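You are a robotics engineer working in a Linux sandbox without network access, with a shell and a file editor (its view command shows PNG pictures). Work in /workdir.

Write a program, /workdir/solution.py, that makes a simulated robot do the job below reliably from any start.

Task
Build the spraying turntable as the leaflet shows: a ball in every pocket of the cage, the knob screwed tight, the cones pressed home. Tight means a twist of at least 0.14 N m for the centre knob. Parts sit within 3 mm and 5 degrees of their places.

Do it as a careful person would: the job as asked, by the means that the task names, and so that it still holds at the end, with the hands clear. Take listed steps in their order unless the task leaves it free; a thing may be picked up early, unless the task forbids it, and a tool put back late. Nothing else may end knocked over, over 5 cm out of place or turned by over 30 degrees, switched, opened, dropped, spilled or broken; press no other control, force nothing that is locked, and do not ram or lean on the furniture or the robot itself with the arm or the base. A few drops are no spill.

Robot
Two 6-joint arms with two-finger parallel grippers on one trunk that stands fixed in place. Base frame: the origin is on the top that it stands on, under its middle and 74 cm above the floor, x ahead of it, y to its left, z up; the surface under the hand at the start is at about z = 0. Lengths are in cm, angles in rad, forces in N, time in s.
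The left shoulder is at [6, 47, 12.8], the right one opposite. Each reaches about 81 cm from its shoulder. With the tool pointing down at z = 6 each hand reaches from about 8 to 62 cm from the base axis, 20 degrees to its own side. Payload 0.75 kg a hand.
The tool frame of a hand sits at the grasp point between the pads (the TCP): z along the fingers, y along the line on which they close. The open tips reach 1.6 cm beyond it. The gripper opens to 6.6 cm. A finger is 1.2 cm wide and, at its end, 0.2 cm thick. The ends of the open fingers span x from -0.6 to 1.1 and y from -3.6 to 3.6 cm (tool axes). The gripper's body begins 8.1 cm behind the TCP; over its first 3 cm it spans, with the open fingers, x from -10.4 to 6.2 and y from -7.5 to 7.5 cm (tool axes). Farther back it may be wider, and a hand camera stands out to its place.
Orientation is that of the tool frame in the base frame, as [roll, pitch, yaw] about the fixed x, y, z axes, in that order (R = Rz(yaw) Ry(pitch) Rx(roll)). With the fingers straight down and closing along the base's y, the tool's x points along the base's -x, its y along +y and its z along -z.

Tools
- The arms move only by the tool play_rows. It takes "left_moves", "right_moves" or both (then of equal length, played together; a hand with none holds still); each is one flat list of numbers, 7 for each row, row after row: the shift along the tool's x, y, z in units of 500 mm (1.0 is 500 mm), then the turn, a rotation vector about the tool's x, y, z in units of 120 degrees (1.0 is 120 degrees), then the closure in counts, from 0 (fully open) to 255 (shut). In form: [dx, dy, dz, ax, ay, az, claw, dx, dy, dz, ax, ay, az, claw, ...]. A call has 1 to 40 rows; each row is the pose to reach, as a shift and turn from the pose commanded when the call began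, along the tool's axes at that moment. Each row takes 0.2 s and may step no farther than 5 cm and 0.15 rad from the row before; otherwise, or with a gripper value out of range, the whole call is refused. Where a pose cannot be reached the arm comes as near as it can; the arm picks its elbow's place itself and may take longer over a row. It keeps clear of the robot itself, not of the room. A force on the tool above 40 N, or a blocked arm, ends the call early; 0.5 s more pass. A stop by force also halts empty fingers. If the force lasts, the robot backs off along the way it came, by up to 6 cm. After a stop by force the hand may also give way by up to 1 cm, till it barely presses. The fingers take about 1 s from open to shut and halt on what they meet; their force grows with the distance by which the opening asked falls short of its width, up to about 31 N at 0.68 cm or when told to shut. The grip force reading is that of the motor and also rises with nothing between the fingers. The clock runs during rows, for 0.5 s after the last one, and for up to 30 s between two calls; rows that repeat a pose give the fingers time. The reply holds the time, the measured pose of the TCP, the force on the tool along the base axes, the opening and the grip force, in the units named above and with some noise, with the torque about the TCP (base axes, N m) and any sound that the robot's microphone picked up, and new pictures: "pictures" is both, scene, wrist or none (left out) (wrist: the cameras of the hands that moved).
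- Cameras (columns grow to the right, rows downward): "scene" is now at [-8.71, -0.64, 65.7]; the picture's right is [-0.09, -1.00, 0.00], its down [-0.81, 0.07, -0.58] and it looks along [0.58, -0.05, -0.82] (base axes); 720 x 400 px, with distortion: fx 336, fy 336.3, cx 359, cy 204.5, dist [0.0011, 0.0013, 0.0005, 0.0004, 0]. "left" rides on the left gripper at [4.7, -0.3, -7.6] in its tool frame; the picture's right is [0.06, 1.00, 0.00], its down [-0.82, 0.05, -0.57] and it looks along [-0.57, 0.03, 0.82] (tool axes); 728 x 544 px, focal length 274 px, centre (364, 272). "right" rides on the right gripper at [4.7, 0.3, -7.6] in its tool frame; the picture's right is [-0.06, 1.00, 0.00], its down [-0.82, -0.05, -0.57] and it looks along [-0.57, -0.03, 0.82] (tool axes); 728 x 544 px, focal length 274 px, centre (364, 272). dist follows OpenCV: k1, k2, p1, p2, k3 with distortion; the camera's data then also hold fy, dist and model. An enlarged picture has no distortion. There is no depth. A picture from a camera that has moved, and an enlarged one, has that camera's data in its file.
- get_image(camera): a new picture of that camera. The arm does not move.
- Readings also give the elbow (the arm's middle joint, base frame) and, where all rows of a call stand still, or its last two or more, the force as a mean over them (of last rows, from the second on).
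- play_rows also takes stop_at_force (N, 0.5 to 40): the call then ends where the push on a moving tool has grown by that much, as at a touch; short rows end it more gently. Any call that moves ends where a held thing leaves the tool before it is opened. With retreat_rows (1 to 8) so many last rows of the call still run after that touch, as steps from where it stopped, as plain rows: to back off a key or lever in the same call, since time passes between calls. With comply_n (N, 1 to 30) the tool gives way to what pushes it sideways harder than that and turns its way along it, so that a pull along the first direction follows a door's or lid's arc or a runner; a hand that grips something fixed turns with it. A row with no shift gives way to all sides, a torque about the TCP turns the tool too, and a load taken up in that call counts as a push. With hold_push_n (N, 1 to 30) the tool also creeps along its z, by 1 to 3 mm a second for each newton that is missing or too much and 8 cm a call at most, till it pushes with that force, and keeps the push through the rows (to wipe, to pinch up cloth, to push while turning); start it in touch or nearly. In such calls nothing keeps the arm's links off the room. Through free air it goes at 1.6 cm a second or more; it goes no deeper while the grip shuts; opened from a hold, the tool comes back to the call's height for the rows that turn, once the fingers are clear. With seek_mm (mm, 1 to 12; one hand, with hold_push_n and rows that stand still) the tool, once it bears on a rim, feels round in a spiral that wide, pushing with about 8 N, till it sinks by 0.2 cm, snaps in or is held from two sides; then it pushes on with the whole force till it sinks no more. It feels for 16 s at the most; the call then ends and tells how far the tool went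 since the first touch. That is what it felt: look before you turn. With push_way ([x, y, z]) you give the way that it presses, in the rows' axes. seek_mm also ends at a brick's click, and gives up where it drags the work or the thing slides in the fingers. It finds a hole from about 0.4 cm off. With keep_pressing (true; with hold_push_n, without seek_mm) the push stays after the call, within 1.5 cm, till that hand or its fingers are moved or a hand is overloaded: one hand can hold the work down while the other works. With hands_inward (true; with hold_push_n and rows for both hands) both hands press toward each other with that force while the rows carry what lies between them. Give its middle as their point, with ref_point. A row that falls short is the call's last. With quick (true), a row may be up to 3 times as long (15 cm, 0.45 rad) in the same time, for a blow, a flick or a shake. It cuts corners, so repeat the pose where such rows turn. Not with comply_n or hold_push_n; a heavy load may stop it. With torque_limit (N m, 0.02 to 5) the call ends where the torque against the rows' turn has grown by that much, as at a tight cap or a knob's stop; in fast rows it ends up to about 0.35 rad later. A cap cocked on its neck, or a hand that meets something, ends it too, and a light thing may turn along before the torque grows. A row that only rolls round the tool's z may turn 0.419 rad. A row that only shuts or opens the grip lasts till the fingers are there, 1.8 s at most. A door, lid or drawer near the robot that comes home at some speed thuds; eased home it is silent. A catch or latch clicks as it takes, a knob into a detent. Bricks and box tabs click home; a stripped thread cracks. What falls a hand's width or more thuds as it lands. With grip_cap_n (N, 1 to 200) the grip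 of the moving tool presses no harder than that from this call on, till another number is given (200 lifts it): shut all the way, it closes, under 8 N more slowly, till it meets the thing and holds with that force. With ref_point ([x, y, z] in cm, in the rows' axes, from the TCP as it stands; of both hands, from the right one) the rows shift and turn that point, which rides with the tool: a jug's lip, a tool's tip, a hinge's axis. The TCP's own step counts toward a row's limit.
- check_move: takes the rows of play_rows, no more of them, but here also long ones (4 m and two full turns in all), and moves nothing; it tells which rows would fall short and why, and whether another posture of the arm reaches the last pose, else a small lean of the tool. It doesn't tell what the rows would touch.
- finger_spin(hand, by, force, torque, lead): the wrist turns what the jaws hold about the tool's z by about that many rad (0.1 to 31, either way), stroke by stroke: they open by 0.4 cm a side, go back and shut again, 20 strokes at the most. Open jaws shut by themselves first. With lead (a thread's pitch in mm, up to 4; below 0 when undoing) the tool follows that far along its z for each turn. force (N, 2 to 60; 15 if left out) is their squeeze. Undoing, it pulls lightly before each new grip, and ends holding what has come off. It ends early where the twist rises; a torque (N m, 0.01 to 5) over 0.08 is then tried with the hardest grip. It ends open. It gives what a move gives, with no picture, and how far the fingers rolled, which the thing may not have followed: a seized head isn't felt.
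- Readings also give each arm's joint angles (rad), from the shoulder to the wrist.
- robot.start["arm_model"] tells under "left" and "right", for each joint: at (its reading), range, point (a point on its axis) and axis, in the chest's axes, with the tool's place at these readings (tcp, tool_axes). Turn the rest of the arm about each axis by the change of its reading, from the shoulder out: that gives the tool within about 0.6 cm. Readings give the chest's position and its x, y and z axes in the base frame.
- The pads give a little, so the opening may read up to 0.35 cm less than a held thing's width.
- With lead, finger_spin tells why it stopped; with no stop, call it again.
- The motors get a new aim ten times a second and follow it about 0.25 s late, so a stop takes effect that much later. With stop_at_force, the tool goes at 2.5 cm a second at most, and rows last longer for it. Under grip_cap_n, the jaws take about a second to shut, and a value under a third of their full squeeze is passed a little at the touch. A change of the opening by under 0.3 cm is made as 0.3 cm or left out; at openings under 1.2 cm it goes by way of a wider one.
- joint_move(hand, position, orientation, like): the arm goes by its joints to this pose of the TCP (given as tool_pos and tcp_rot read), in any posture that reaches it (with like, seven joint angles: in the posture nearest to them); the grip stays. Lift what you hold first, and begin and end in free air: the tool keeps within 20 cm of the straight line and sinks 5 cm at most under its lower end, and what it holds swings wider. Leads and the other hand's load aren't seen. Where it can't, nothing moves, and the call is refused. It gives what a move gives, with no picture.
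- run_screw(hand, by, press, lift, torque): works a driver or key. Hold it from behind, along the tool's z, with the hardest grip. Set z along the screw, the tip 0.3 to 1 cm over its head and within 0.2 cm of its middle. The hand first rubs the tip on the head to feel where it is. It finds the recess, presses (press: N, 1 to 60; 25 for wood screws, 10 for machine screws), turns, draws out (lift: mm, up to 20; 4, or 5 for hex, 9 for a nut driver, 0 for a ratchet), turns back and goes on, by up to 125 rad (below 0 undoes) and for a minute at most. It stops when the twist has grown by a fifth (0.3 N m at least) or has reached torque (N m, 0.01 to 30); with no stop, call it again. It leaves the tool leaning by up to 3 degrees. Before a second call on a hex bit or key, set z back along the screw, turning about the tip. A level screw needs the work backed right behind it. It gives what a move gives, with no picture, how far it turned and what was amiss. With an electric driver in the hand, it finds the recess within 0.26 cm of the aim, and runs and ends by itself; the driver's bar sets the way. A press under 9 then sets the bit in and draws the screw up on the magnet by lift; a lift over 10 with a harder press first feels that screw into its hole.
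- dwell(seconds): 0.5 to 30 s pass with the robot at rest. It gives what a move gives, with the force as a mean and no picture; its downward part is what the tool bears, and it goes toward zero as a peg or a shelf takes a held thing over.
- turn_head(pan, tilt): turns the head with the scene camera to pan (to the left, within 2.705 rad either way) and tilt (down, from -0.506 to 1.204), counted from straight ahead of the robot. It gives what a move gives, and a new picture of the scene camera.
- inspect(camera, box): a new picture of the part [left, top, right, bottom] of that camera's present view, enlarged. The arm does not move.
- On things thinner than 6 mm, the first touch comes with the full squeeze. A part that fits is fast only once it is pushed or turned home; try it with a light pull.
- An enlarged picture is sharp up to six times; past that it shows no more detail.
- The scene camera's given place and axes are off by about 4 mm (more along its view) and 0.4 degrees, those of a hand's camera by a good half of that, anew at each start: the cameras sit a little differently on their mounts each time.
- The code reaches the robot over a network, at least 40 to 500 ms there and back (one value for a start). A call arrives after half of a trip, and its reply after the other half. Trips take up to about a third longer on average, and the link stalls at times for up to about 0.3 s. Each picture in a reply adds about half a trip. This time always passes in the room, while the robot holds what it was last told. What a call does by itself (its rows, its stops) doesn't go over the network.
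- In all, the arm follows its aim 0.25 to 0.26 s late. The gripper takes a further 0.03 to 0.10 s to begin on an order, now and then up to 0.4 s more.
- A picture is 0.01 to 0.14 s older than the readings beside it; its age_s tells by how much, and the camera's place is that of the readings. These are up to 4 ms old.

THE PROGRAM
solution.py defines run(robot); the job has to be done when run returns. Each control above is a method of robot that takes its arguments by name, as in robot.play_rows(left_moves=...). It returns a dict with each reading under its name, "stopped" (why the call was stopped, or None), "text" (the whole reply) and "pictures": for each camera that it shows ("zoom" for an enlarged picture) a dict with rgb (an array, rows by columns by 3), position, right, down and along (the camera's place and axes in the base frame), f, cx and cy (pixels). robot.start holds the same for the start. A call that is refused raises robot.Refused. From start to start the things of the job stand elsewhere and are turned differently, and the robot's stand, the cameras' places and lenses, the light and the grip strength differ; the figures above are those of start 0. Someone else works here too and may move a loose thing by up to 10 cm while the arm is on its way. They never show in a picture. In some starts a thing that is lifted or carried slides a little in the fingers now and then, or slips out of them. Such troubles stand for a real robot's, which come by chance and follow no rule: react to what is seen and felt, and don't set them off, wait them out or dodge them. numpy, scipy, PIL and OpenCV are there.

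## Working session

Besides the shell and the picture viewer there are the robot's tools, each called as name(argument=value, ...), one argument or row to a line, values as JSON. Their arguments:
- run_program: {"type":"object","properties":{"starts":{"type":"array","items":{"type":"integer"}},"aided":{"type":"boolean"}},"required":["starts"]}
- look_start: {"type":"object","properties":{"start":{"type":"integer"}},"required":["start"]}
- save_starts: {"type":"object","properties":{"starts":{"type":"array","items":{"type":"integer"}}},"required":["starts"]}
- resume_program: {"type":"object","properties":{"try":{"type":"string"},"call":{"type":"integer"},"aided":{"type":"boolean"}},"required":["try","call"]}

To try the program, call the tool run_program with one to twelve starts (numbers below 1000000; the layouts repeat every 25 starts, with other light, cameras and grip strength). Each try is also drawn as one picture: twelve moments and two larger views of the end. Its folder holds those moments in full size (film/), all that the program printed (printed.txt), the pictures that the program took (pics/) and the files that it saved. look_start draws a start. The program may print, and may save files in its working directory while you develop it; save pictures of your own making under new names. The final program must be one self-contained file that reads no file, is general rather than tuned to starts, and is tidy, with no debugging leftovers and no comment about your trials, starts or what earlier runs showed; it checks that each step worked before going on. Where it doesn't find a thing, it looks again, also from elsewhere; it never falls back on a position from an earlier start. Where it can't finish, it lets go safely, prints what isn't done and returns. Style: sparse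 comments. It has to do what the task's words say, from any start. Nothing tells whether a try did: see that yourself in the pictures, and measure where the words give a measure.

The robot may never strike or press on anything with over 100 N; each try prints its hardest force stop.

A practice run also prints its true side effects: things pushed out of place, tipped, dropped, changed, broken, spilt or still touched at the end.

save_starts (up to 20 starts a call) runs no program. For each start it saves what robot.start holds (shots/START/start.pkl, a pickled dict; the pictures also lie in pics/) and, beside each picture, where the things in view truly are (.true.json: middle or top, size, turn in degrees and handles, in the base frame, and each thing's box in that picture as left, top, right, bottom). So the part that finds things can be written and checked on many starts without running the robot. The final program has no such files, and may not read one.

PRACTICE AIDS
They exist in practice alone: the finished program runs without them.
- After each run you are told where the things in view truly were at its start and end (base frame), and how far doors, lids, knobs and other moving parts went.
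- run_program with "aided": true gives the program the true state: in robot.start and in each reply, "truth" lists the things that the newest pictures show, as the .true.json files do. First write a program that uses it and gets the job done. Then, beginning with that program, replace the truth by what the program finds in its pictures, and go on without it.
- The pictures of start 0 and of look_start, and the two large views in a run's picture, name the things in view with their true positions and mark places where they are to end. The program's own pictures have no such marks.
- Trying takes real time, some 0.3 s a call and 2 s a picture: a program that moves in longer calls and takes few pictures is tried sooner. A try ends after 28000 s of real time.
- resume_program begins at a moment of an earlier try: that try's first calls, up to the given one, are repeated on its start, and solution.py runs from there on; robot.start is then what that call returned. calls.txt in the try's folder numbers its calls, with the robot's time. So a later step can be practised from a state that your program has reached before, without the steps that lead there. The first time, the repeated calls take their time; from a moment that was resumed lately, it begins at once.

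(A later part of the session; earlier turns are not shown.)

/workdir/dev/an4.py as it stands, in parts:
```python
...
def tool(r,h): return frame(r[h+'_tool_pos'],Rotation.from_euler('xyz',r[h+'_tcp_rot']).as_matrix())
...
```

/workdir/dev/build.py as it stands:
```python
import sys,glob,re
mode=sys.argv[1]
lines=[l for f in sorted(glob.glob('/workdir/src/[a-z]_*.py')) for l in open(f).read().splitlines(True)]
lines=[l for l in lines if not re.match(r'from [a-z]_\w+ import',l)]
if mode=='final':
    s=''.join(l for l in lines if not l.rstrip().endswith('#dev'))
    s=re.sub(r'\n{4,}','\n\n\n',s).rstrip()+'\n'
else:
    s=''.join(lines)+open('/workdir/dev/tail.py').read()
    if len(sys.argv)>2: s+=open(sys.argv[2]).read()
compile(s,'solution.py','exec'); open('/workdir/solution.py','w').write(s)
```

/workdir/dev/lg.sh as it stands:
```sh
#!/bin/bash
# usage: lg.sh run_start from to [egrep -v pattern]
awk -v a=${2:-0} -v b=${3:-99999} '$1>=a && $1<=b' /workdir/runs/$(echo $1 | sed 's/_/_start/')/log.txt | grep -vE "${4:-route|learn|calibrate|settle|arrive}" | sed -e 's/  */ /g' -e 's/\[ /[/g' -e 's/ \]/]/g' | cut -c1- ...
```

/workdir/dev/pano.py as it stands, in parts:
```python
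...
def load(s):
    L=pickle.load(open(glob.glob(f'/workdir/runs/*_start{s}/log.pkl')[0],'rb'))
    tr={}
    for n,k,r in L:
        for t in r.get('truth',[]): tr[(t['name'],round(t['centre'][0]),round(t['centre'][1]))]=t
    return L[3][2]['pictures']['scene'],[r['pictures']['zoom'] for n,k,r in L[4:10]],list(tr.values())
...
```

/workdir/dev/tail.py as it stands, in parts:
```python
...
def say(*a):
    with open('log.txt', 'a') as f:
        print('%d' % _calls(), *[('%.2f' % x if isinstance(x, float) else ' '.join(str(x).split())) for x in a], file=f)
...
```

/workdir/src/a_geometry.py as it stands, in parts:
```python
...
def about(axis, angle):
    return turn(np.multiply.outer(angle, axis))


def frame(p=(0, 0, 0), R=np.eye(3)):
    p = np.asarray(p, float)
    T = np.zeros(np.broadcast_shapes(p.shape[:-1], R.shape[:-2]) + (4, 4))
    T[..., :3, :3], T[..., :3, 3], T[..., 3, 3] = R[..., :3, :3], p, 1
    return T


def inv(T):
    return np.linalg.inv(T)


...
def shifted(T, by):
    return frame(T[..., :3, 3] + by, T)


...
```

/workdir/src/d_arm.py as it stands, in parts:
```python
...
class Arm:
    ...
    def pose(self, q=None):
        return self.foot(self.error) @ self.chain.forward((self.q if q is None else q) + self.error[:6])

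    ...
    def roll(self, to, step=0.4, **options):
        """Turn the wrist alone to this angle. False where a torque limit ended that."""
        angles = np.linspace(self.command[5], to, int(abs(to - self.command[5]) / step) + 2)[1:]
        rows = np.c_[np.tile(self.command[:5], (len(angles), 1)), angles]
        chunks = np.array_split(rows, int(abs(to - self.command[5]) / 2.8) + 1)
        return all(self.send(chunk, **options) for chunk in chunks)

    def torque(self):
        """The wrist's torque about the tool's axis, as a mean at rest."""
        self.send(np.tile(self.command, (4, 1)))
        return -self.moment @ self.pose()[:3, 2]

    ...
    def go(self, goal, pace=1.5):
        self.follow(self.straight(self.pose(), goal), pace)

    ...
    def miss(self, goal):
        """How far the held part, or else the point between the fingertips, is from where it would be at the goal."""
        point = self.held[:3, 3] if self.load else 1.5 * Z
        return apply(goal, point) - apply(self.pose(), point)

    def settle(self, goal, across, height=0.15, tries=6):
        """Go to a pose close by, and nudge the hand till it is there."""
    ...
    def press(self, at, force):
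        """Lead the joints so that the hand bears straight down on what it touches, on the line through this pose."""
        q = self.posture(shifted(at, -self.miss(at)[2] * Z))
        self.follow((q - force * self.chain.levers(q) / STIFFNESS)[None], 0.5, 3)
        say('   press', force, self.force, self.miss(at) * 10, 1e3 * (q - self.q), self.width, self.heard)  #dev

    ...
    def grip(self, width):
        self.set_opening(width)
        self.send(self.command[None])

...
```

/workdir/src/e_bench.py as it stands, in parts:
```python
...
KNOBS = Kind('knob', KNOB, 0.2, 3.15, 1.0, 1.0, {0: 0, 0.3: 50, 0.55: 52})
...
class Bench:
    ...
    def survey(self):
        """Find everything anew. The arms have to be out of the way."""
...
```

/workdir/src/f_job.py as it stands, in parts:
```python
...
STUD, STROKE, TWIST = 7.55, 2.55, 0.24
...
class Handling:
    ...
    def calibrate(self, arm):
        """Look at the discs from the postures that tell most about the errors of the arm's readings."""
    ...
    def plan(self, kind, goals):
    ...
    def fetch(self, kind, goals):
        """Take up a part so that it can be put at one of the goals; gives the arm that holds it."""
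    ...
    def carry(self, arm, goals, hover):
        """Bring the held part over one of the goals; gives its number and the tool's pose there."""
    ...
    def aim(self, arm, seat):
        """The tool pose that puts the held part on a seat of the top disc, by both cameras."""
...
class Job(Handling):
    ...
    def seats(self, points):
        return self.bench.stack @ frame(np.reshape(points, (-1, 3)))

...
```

```bash
cd /workdir && W=220 dev/lg.sh 029_12
```

```text
1 -0.40 0 [26.6, -0.88, 9.69] -2.55 6.74 -0.01 3.04 [([27.0, -1.0, 8.4], -116.0, 0)] None None
2 -0.30 0 [26.6, -0.89, 9.69] -2.55 1.23 -0.03 3.04 [([27.0, -1.0, 8.4], -115.0, 0)] None None
3 0 0.10 [26.58, -0.89, 9.69] -2.49 1.49 -0.42 3.04 [([27.0, -1.0, 8.4], -113.0, 0)] None None
4 0 0.10 [26.54, -0.87, 9.65] -2.39 1.62 -0.36 3.08 [([27.0, -1.0, 8.4], -113.0, 0)] None None
5 0 0.10 [26.47, -0.86, 9.66] -2.28 1.18 -0.27 3.08 [([27.0, -1.0, 8.4], -113.0, 0)] None None
6 0 -0.15 [26.48, -0.84, 9.65] -2.38 0.79 0.09 3.08 [([27.0, -1.0, 8.4], -119.0, 0)] None None
7 0 -0.15 [26.51, -0.79, 9.65] -2.54 3.12 0.05 3.08 [([27.0, -1.0, 8.4], -128.0, 0)] None None
8 0 -0.15 [26.53, -0.76, 9.65] -2.68 1.18 0.08 3.08 [([27.0, -1.0, 8.4], -136.0, 0)] None None
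9 0 -0.15 [26.56, -0.75, 9.63] -2.83 1.14 0.05 3.08 [([27.0, -1.0, 8.4], -145.0, 0)] None None
10 0 -0.15 [26.6, -0.73, 9.63] -2.98 1.48 0.07 3.08 [([27.0, -1.0, 8.3], -154.0, 0)] None None
11 0 0.15 [26.57, -0.75, 9.63] -2.85 2.57 -0.01 3.08 [([27.0, -1.0, 8.4], -146.0, 0)] None None
12 0 0.15 [26.54, -0.79, 9.64] -2.70 1.48 -0.01 3.08 [([27.0, -1.0, 8.4], -137.0, 0)] None None
13 0 0.15 [26.52, -0.82, 9.65] -2.55 4.90 -0.02 3.08 [([27.0, -1.0, 8.4], -129.0, 0)] None None
14 0 0.15 [26.5, -0.86, 9.65] -2.40 4.15 -0.07 3.08 [([27.0, -1.0, 8.4], -120.0, 0)] None None
15 0 0.15 [26.5, -0.87, 9.65] -2.24 4.21 -0.03 3.08 [([27.0, -1.0, 8.4], -112.0, 0)] None None
16 0 0.15 [26.5, -0.91, 9.65] -2.09 3.44 0.04 3.08 [([27.0, -1.0, 8.4], -103.0, 0)] None None
17 -0.50 0 [26.5, -0.84, 9.87] -2.09 -2.20 0.02 3.08 [([27.0, -0.9, 8.6], -103.0, 1)] None None
18 -0.40 0 [26.49, -0.84, 10.21] -2.09 -2.37 0.01 3.08 [([27.0, -0.9, 8.9], -103.0, 1)] None None
19 -0.40 0 [26.59, -0.86, 10.53] -2.09 -1.67 0.01 3.08 [([27.1, -0.9, 9.2], -103.0, 1)] None None
20 0.50 0 [26.62, -0.85, 10.28] -2.09 2.83 -0.02 3.08 [([27.2, -0.9, 9.0], -103.0, 1)] None None
21 0.50 0 [26.47, -0.92, 9.85] -2.09 2.78 0.00 3.12 [([27.0, -1.0, 8.5], -100.0, 7)] None None
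22 0 0.15 [26.49, -0.92, 9.8] -1.95 0.21 -0.01 3.08 [([27.0, -0.9, 8.5], -92.0, 5)] None None
23 0 0.15 [26.48, -0.96, 9.8] -1.80 1.08 -0.02 3.08 [([27.0, -1.0, 8.5], -83.0, 5)] None None
24 0 0.15 [26.48, -1.0, 9.78] -1.64 6.26 0.00 3.08 [([27.0, -1.0, 8.5], -74.0, 4)] None None
25 0 0.15 [26.49, -1.04, 9.79] -1.49 2.90 -0.03 3.08 [([27.0, -1.0, 8.5], -65.0, 4)] None None
26 0 0.15 [26.52, -1.07, 9.78] -1.35 1.57 -0.05 3.08 [([27.0, -1.0, 8.5], -57.0, 4)] None None
27 0 0.15 [26.54, -1.09, 9.78] -1.20 -0.18 -0.07 3.08 [([27.0, -1.0, 8.5], -48.0, 4)] None None
28 0 0.15 [26.56, -1.11, 9.79] -1.04 0.85 -0.03 3.08 [([27.0, -1.0, 8.5], -40.0, 4)] None None
29 0 0.15 [26.59, -1.13, 9.79] -0.90 3.23 -0.03 3.08 [([27.0, -1.0, 8.5], -31.0, 4)] None None
29 end real 64.96
```

```bash
cd /workdir && cat > dev/x1.py <<'EOF'
def _trial(robot):
    job=Job(robot); job.survey(); b=job.bench; seat=STUD*Z
    arm=job.plan(KNOBS,job.seats(seat))[0]; job.calibrate(arm); job.arms=[arm]
    arm=job.fetch(KNOBS,job.seats(seat)); job.carry(arm,job.seats(seat),1.8)
    def tk():
        return [(t['centre'][2],t['yaw'],t['tilt']) for t in robot.log[-1][2]['truth'] if t['name']=='centre knob']
    for f,tilt in [(1,0),(4,0),(8,0),(12,0),(1,0),(4,0),(8,0),(4,0.035),(4,0.07),(4,0)]:
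        arm.roll(-STROKE); tool=job.aim(arm,seat)
        knob=tool@arm.held; tool=frame(knob[:3,3],about(X,tilt)@knob[:3,:3])@inv(arm.held)
        arm.settle(shifted(tool,0.8*Z),0.2,0.3,2); arm.settle(shifted(tool,0.3*Z),0.06,0.15,5)
        arm.go(shifted(tool,-0.1*Z),0.5); arm.press(tool,f)
        m0=arm.miss(tool)*10; F=arm.force[2]; t0=tk(); z0=arm.pose()[2,3]; jam=None; zs=[]
        for i in range(17):
            if i<4: ok=arm.roll(arm.command[5]+0.1) and arm.torque()<0.17
            else: ok=arm.roll(min(arm.command[5]+0.8,STROKE),0.2,torque_limit=0.12)
            zs.append(round((arm.pose()[2,3]-z0)*10,1))
            if not ok: jam=(round(arm.q[5]+STROKE,2),round(arm.torque(),2)); break
            if arm.command[5]>STROKE-0.01: break
        low=arm.pose(); t1=tk(); arm.press(low,-5); rise=-arm.miss(low)[2]*10
        say('RESULT f',f,'tilt',tilt,'miss',m0,'F',F,'jam',jam,'rise',rise,t0,t1,[float(z) for z in zs])
        if rise<3.5:
            arm.press(low,-2); arm.roll(-STROKE-0.5,0.3); arm.press(low,-5); say('   off?',-arm.miss(low)[2]*10,tk())
            if -arm.miss(low)[2]<0.35:
                arm.press(low,0); arm.grip(5); arm.roll(0); arm.grip(0); arm.press(low,-2); arm.roll(-STROKE-0.5,0.3); arm.press(low,-5); say('   off2?',-arm.miss(low)[2]*10,tk())
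        arm.go(shifted(low,1.8*Z))
EOF
python3 dev/build.py dev dev/x1.py
```

```text
(no output)
```

run_program(
  starts=[12,5],
  aided=true,
)

```text
start 12: the program ran to its end; ended at 74 s after 54 calls; force stops 0; side effects: none; picture: runs/030_start12/film.png
truly, at the start (base frame, cm): ball cage middle [18.4, 21.7, 1.2], turned -11.0 degrees; turntable platter middle [25.0, -37.5, 1.4], turned 103.0 degrees; steel ball middle [40.2, 25.3, 2.2], turned 116.0 degrees; steel ball middle [54.7, 39.1, 1.3], turned 115.0 degrees; steel ball middle [44.5, 8.5, 1.3], turned -115.0 degrees; steel ball middle [27.2, 37.1, 1.3], turned -139.0 degrees; steel ball middle [31.4, 22.5, 1.3], turned 170.0 degrees; steel ball middle [38.8, 16.5, 2.5], turned 112.0 degrees; steel ball middle [54.3, 33.4, 1.3], turned -76.0 degrees; steel ball middle [42.7, 36.3, 1.3], turned 128.0 degrees; centre knob middle [43.2, 1.6, 0.9], turned 39.0 degrees; paint cone middle [42.7, -12.5, 1.3], turned 56.0 degrees; paint cone middle [44.2, -6.1, 1.3], turned -110.0 degrees; paint cone middle [61.5, -29.2, 1.1], turned 10.0 degrees; paint cone middle [32.8, -16.0, 1.1], turned 152.0 degrees; turntable base middle [27.0, -1.0, 3.8], turned -90.0 degrees
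truly, at the end (base frame, cm): ball cage middle [18.4, 21.7, 1.2], turned -11.0 degrees; turntable platter middle [25.0, -37.5, 1.4], turned 103.0 degrees; steel ball middle [40.2, 25.3, 2.2], turned 116.0 degrees; steel ball middle [54.7, 39.1, 1.3], turned 115.0 degrees; steel ball middle [27.2, 37.1, 1.3], turned -139.0 degrees; steel ball middle [31.4, 22.5, 1.3], turned 170.0 degrees; steel ball middle [38.8, 16.5, 2.5], turned 112.0 degrees; steel ball middle [54.3, 33.4, 1.3], turned -76.0 degrees; centre knob middle [27.0, -1.0, 8.3], turned -155.0 degrees; paint cone middle [42.7, -12.5, 1.3], turned 56.0 degrees; paint cone middle [44.2, -6.1, 1.3], turned -110.0 degrees; paint cone middle [61.5, -29.2, 1.1], turned 10.0 degrees; paint cone middle [32.8, -16.0, 1.1], turned 152.0 degrees; turntable base middle [27.0, -1.0, 3.8], turned -90.0 degrees; ball board middle [42.5, 23.0, 0.6], turned -90.0 degrees; turntable leaflet middle [58.9, -1.0, 13.3], turned -90.0 degrees
solution.py:1338: RuntimeWarning: invalid value encountered in arccos
  say('plan', kind.name, plan[0], plan[1].name, plan[2][:3, 3], 'lean', np.arccos(-plan[3][2, 2]), plan[4] is not None and plan[4][:3, 3])  #dev
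Traceback (most recent call last):
  File "solution.py", line 1712, in run
    if '_trial' in globals(): _trial(robot)
                              ~~~~~~^^^^^^^
  File "solution.py", line 1733, in _trial
    else: ok=arm.roll(min(arm.command[5]+0.8,STROKE),0.2,torque_limit=0.12)
             ~~~~~~~~^^^^^^^^^^^^^^^^^^^^^^^^^^^^^^^^^^^^^^^^^^^^^^^^^^^^^^
  File "solution.py", line 749, in roll
    return all(self.send(chunk, **options) for chunk in chunks)
  File "solution.py", line 749, in <genexpr>
    return all(self.send(chunk, **options) for chunk in chunks)
               ~~~~~~~~~^^^^^^^^^^^^^^^^^^
  File "solution.py", line 741, in send
    raise Setback(f'the {self.name} arm {stop}')
<run_path>.Setback: the left arm stopped in row 3 (left hand): the held thing left the tool; the commanded pose is now the measured one

start 5: the program ran to its end; ended at 107 s after 60 calls; force stops 0; side effects: tt knob is still touched; picture: runs/030_start5/film.png
truly, at the start (base frame, cm): ball cage middle [25.0, 30.0, 1.2], turned -56.0 degrees; turntable platter middle [25.7, -25.8, 1.4], turned 78.0 degrees; steel ball middle [49.8, 16.1, 2.2], turned 158.0 degrees; steel ball middle [48.6, 24.5, 2.5], turned -87.0 degrees; steel ball middle [58.1, 30.6, 1.3], turned 138.0 degrees; steel ball middle [55.6, 25.8, 1.3], turned 79.0 degrees; steel ball middle [42.0, -14.4, 1.3], turned 161.0 degrees; steel ball middle [40.3, 40.7, 1.3], turned -76.0 degrees; steel ball middle [44.8, 6.0, 1.3], turned -161.0 degrees; steel ball middle [49.7, 8.4, 1.3], turned 41.0 degrees; centre knob middle [47.7, -10.0, 0.9], turned 76.0 degrees; paint cone middle [45.6, -2.8, 1.3], turned -51.0 degrees; paint cone middle [41.7, -30.5, 1.3], turned -16.0 degrees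; paint cone middle [54.4, -31.2, 1.3], turned 107.0 degrees; paint cone middle [58.2, -40.7, 1.1], turned -130.0 degrees; turntable base middle [32.0, -1.0, 3.8], turned -90.0 degrees
truly, at the end (base frame, cm): ball cage middle [25.0, 30.0, 1.2], turned -56.0 degrees; turntable platter middle [25.7, -25.8, 1.4], turned 78.0 degrees; steel ball middle [49.8, 16.1, 2.2], turned 158.0 degrees; steel ball middle [48.6, 24.5, 2.5], turned -87.0 degrees; steel ball middle [58.1, 30.6, 1.3], turned 138.0 degrees; steel ball middle [55.6, 25.8, 1.3], turned 79.0 degrees; steel ball middle [42.0, -14.4, 1.3], turned 161.0 degrees; steel ball middle [40.3, 40.7, 1.3], turned -76.0 degrees; steel ball middle [44.8, 6.0, 1.3], turned -161.0 degrees; steel ball middle [49.7, 8.4, 1.3], turned 41.0 degrees; centre knob middle [32.0, -1.0, 8.5], turned 151.0 degrees; paint cone middle [45.6, -2.8, 1.3], turned -51.0 degrees; paint cone middle [41.7, -30.5, 1.3], turned -16.0 degrees; paint cone middle [58.2, -40.7, 1.1], turned -130.0 degrees; turntable base middle [32.0, -1.0, 3.8], turned -90.0 degrees; ball board middle [47.5, 23.0, 0.6], turned -90.0 degrees
n.levers(q) / STIFFNESS)[None], 0.5, 3)
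    ~~~~~~~~~~~^^^^^^^^^^^^^^^^^^^^^^^^^^^^^^^^^^^^^^^^^^^^^^^^^^^^^^^^^^^^^^
  File "solution.py", line 718, in follow
    self.play(np.r_[[self.command], path + lead], pace, rest)
    ~~~~~~~~~^^^^^^^^^^^^^^^^^^^^^^^^^^^^^^^^^^^^^^^^^^^^^^^^
  File "solution.py", line 729, in play
    self.send(rows[k:k + 40])
    ~~~~~~~~~^^^^^^^^^^^^^^^^
  File "solution.py", line 736, in send
    reply = self.robot.play_rows(**{self.name + '_moves': rows.ravel().tolist()}, **options)
  File "/workdir/dev/guard.py", line 21, in call
    try: r = getattr(s.robot, name)(**k)
             ~~~~~~~~~~~~~~~~~~~~~~^^^^^
           ~~~~~~~~~~~~^^
Refused: row 1 steps farther than a row can; nothing moved
```

```bash
cd /workdir && for s in 12 5; do W=240 dev/lg.sh 030_$s | grep -E "RESULT|off|Trace"; done
```

```text
54 Traceback (most recent call last): File "solution.py", line 1712, in run if '_trial' in globals(): _trial(robot) ~~~~~~^^^^^^^ File "solution.py", line 1733, in _trial else: ok=arm.roll(min(arm.command[5]+0.8,STROKE),0.2,torque_limit=0.1
56 RESULT f 1 tilt 0 miss [0.03 0.15 0.95] F 4.90 jam None rise 0.20 [(8.4, 118.0, 0)] [(8.3, -170.0, 0)] [0.0, -0.0, -0.1, -0.1, -0.3, -0.7, -0.8, -1.1, -1.3, -1.5]
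59 Traceback (most recent call last): File "solution.py", line 1712, in run if '_trial' in globals(): _trial(robot) ~~~~~~^^^^^^^ File "solution.py", line 1740, in _trial arm.press(low,-2); arm.roll(-STROKE-0.5,0.3); arm.press(low,-5); say(
```

```bash
cd /workdir; python3 - <<'EOF'
import pickle,numpy as np
for run,a,b in (('030_start12',36,55),('030_start5',54,60)):
  L=pickle.load(open('runs/%s/log.pkl'%run,'rb'))
  for i in range(a,min(b,len(L))):
    n,k,r=L[i]
    s='left' if 'left_moves' in k else 'right'
    if n=='play_rows': print(i,len(k[s+'_moves'])//7,k.get('torque_limit',''),r[s+'_tool_pos'],r[s+'_joint angles'][-1],r[s+'_ft_force'][2],r[s+'_moment'][2],r[s+'_width'],[ (t['centre'],t['yaw'],t['tilt']) for t in r['truth'] if t['name'] in('centre knob',)],r.get('heard',''),(r['stopped'] or '')[17:90])
EOF
dev/lg.sh 030_12 30 54 "route|learn|calib" | cut -c1-200 | head -14
```

```text
37 3  [26.68, -0.93, 11.08] -2.546 0.8 -0.05 3.0 [([27.0, -1.0, 9.5], -102.0, 0)]  
38 3  [26.75, -0.99, 10.3] -2.546 1.9 -0.02 3.0 [([27.0, -1.1, 8.7], -102.0, 0)]  
39 2  [26.71, -0.94, 10.21] -2.539 -1.0 0.01 3.0 [([27.0, -1.0, 8.6], -102.0, 0)]  
40 2  [26.64, -0.94, 10.46] -2.539 0.3 0.02 3.0 [([26.9, -1.0, 8.8], -102.0, 0)]  
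41 2  [26.77, -0.78, 10.49] -2.55 -3.0 0.07 3.0 [([27.0, -0.8, 8.9], -102.0, 0)]  
42 2  [26.77, -0.96, 10.5] -2.55 -2.0 -0.01 3.0 [([27.1, -1.0, 8.9], -102.0, 0)]  
43 3  [26.71, -0.95, 10.07] -2.548 3.0 -0.03 3.0 [([27.0, -1.0, 8.5], -102.0, 0)]  
44 5  [26.72, -0.93, 9.97] -2.541 2.5 -0.04 3.0 [([27.0, -1.0, 8.4], -102.0, 0)]  
45 1  [26.72, -0.93, 9.97] -2.468 5.4 -0.24 3.0 [([27.0, -1.0, 8.4], -99.0, 0)]  
46 4  [26.72, -0.93, 9.97] -2.464 4.3 -0.23 3.0 [([27.0, -1.0, 8.4], -99.0, 0)]  
47 1  [26.71, -0.93, 9.96] -2.389 4.4 -0.47 3.0 [([27.0, -1.0, 8.4], -99.0, 0)]  
48 4  [26.71, -0.94, 9.96] -2.388 5.4 -0.42 3.0 [([27.0, -1.0, 8.4], -99.0, 0)]  
49 1  [26.75, -0.96, 9.92] -2.293 7.5 -0.45 3.04 [([27.0, -1.0, 8.4], -99.0, 0)]  
50 4  [26.75, -0.95, 9.92] -2.292 5.5 -0.45 3.04 [([27.0, -1.0, 8.4], -99.0, 0)]  
51 1  [26.84, -1.0, 9.9] -2.197 -0.3 -0.53 3.08 [([27.0, -1.0, 8.4], -99.0, 0)]  
52 4  [26.85, -1.0, 9.9] -2.192 -0.2 -0.48 3.08 [([27.0, -1.0, 8.4], -99.0, 0)]  
53 5 0.12 [27.83, -0.25, 9.9] -1.365 4.7 -0.17 2.24 [([27.0, -1.0, 8.4], -99.0, 0)]  
54 5 0.12 [28.48, 0.13, 9.89] -0.956 -3.0 -0.01 0.0 [([27.0, -1.0, 8.3], -155.0, 0)]  (left hand): the held thing left the tool; the commanded pose is now the 
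54 5 0.12 [31.97, -1.58, 9.49] 1.852 7.2 0.06 3.08 [([32.0, -1.0, 8.3], -131.0, 0)]  
55 4 0.12 [31.99, -1.57, 9.47] 2.538 7.1 0.06 3.08 [([32.0, -1.0, 8.3], -170.0, 0)]  
56 9  [31.98, -1.61, 9.49] 2.546 -14.6 -0.04 3.08 [([32.0, -1.0, 8.3], -171.0, 0)]  
57 5  [31.97, -1.61, 9.48] 2.548 -7.5 0.0 3.08 [([32.0, -1.0, 8.3], -171.0, 0)]  
58 10  [31.98, -1.68, 9.55] -0.393 -9.6 -0.04 3.07 [([32.0, -1.0, 8.3], -2.0, 0)]  
59 9  [32.03, -1.59, 9.75] -3.04 -4.5 0.02 3.07 [([32.0, -1.0, 8.5], 151.0, 1)]  
30 settle [-1.06 -0.48 -1.32] [2.29 1.15 2.16 -1. -1.59 1.3]
31 grip 3.0 [-0.02 -0.12 2.13]
32 carry 0.00 0 [-0. -0. -1.]
33 arrive left [-1.92 -5.32 1.87 3.29 1.59 -0.27] [1. -1. 1. -1. -1. -1.] [0. 15. 17.29 39.33 26.43 -0.] knob [0. -1.05 -0.6 0.02 -0. 0.]
35 watch 0.61 [-0.2 -0.02 0. 0. 0. 0.]
36 aim [0.81 0.63 0.91 0.59] hand [0.07 0.34 0.07 -0. 0.11 0.] stack [-0.13 0.02 0.41 -0.01 -0.1 0.] grip [0.51 0.08 3.24 -0.04 0.05 0.]
37 settle [0.26 0.04 -1.63] [-0.26 2.69 0.78 -0.56 -1.68 2.24]
38 settle [-0.43 0.65 1.14] [-0.39 -2.31 0.21 1.55 3.68 1.1]
39 settle [0.01 0.01 2.04] [-0.55 -4.83 1.6 1.22 -0.73 -4.19]
40 settle [0.73 0.13 -0.42] [-0.65 1.55 -1.29 -1.76 0.38 -6.03]
41 settle [-0.54 -1.57 -0.72] [2.94 1.86 -2.24 -1.83 -3.31 6.36]
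42 settle [-0.57 0.41 -0.82] [1.47 0.93 -1.32 -1.79 3.99 5.13]
44 press 1 [-1.9 4.8 2.5] [-0.15 -0.02 1.42] [-1.18 -1.42 -0.79 3.43 1.45 -2.4] 3.0 
54 Traceback (most recent call last): File "solution.py", line 1712, in run if '_trial' in globals(): _trial(robot) ~~~~~~^^^^^^^ File "solution.py", line 1733, in _trial
```

View /workdir/runs/027_start8/seen/176_0_take.jpg

```text
The path /workdir/runs/027_start8/seen/176_0_take.jpg does not exist. Please provide a valid path.
```

```bash
cd /workdir && ls runs/027_start8/seen | grep -E "^(176|0[0-9]._._survey|078|077)"; W=200 dev/lg.sh 027_3 339 440 "route|learn|settle|arrive|disc|seat" | cut -c1-190 | head -90
```

```text
010_2_survey.jpg
078_0_seats.jpg
078_1_survey.jpg
176_3_take.jpg
339 watch 0.83 [0.06 0.04 0. 0. 0. -0.05]
339 survey [31.94 -1.04 3.9] {'ball': array([], dtype=float64), 'knob': array([], dtype=float64), 'cone': array([[41.38, -29.63, 2.16], [65.09, -29.85, 2.15], [54.38, -28.81, 1.3], [42.84, -
339 ===== the cones pressed home clock 489.00 real 486.31
339 ===== cone clock 489.00 real 486.31
339 plan cone 2.62 right [41.38 -29.63 2.16] lean 1.10 False
341 cone seen 1.00 [0.65 -0.38 -0.86] [-0.82 -0.57 0.] [-0.52 -0.76 -0.38]
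341 plan cone 2.77 right [42.84 -21.26 1.3] lean 0.70 False
343 cone seen 1.00 [-0.04 -0.01 0.] [-0.49 -0.87 0.] [-0.49 -0.87 0.]
349 grip 2.44 [-0.9 -0.07 2.25]
350 carry 0.00 1 [0.46 0.46 -0.76]
352 watch 0.45 [-0.24 -0.11 0. 0. 0. -0.03]
353 aim [0.32 0.46 0.96 0.36] hand [0.33 -0.21 -0.66 0.04 0.07 0.12] stack [-0.15 -0.02 0.38 -0.03 -0.08 0.01] grip [-0.48 0.19 0.62 0.23 -0.49 0.2]
357 hover [0.22 -0.04 -3.56]
358 enter 0.20 [0.93 0.1 1.25] [-0.5 -1.5 3.9]
359 enter 0.55 [1.06 -0.11 2.14] [-2.5 -4.1 4.]
360 enter 0.85 [1.06 -0.09 3.03] [-1. -4.7 4.]
361 press 4 [-0.2 -0.6 7.3] [0.3 0.39 3.39] [-1.45 -0.79 1.55 1.27 -5.43 13.42] 2.44 
362 press 7 [1.1 1.6 9.7] [0.32 0.67 4.65] [-1.95 -2.43 2.08 3.39 -7.58 11.16] 2.44 
363 press 10 [1.1 4.5 12.6] [0.62 0.52 5.98] [-2.78 -3.21 3.99 1.9 -10.53 15.36] 2.44 
364 press 0 [1.8 5. 4.1] [0.04 -0.03 6.04] [-0.82 -0.76 1.44 1.38 -2.37 9.3] 2.44 
366 ===== cone clock 533.50 real 541.43
366 come over 0.63 left lean nan
369 watch 0.74 [0.48 0.17 0. 0. -0. 0.44]
373 press 6 [2. -3.4 12.8] [-0.28 0.26 0.31] [-1.9 1.02 -2.79 4.95 5.17 1.21] 2.46 
374 press 9 [-1.5 0.1 13.3] [-0.14 0.05 0.74] [-0.69 2.16 -5.19 2.04 6.9 1.35] 2.46 
375 press 12 [1.1 -5.2 15.3] [1.52 -0.14 4.39] [-2.79 -1.03 -10.74 0.95 10.19 -0.03] 2.46 snap
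376 press 0 [-1.9 1.7 4.8] [1.37 -0.15 4.35] [-0.96 1.94 -3.17 -2.71 -0.52 0.63] 2.46 
378 ===== cone clock 558.30 real 567.48
378 plan cone 4.20 right [42.03 -30.01 1.29] lean 1.27 False
381 cone seen 0.95 [0. -0.11 -0.01] [-0.82 -0.57 0.] [-0.82 -0.57 0.]
387 grip 2.44 [1.6 0.18 1.33]
388 carry 0.00 2 [0.92 -0.25 -0.29]
390 watch 0.47 [0.15 0.15 -0. 0. -0. 1.38]
391 aim [0.53 0.48 0.81 0. 0.75 0.67] hand [0.47 1.04 -0.63 -0.13 -0.09 -0.01] stack [-0.03 0.01 0.05 -0.05 0. -0.06] grip [0.62 0.31 0.62 0.01 -1.12 -0.04]
396 hover [0.47 -1.38 -4.45]
397 enter 0.20 [-1.01 0.07 0.57] [-1.2 -1.4 3.7]
398 enter 0.55 [-1.17 -0.1 1.75] [-1. -4.1 5.4]
399 enter 0.85 [-1.8 0.19 3.38] [-1.5 -5.2 7.8]
400 press 4 [-1.1 5.2 3.5] [-1.77 -0.35 3.96] [3.65 -2.76 2.26 3.46 2.72 2.17] 2.46 
401 press 7 [-1.2 -4.2 13.4] [-1.9 -0.37 4.76] [4.35 -2.88 3.25 1.63 3.61 2.54] 2.46 
402 press 10 [-1.9 -6.6 16.8] [-1.9 -0.27 5.84] [4.27 -2.9 1.75 2.92 4.72 4.7] 2.46 
403 press 0 [1.3 -0.4 2.2] [-1.08 -0.3 5.53] [2.14 0.01 0.86 2.34 1.61 -2.33] 2.46 
405 ===== cone clock 602.30 real 623.73
405 come over 0.31 right lean 0.00
407 watch 0.75 [-0.55 -0.47 0. 0. 0. -0.03]
411 press 6 [3.4 3.3 13.2] [-0.25 0.1 0.1] [-0.07 1.74 -3.23 1.44 4.34 3.28] 2.46 
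412 press 9 [0.7 0.5 15.1] [-0.35 0.19 0.1] [0.2 2.07 -3.42 1.52 4.38 5.51] 2.46 
413 press 12 [0.2 -0.2 17.6] [-0.24 0.17 0.18] [0.77 1.84 -3.3 -0.33 4.11 9.69] 2.46 
414 press 15 [1.5 2.6 18.6] [0.03 0.56 3.44] [0.45 -5.19 -2.87 0.34 3.39 8.76] 2.46 snap
415 press 0 [4.2 6.7 2.2] [-0.07 0.09 3.37] [0.29 2.01 -3.11 -0.14 3.68 8.49] 2.46 
417 ===== cone clock 621.60 real 647.18
417 plan cone 7.03 right [65.09 -29.85 2.15] lean 1.10 False
419 cone seen 0.95 [-0.08 -0.01 0.] [-0.02 -0.92 -0.38] [0. -0.92 -0.38]
425 grip 0.0 [-0.15 1.89 2.36]
425 SETBACK the cone is not in the fingers 
425 ===== round clock 636.20 real 656.35
437 watch 0.81 [0.08 -0.01 0. 0. 0. -0.11]
437 survey [31.94 -1.02 3.9] {'ball': array([], dtype=float64), 'knob': array([], dtype=float64), 'cone': array([[71.84, -27.92, 1.3], [54.39, -28.82, 1.3]])}
437 ===== the cones pressed home clock 645.80 real 669.17
437 ===== cone clock 645.80 real 669.17
437 relay 34.87 1.75
437 plan cone 1.75 right [54.39 -28.82 1.3] lean 1.90 [16. -10.2 1.3]
439 cone seen 0.97 [-0.02 -0.03 -0.05] [0.3 0.95 0.] [0.31 0.95 0.]
```

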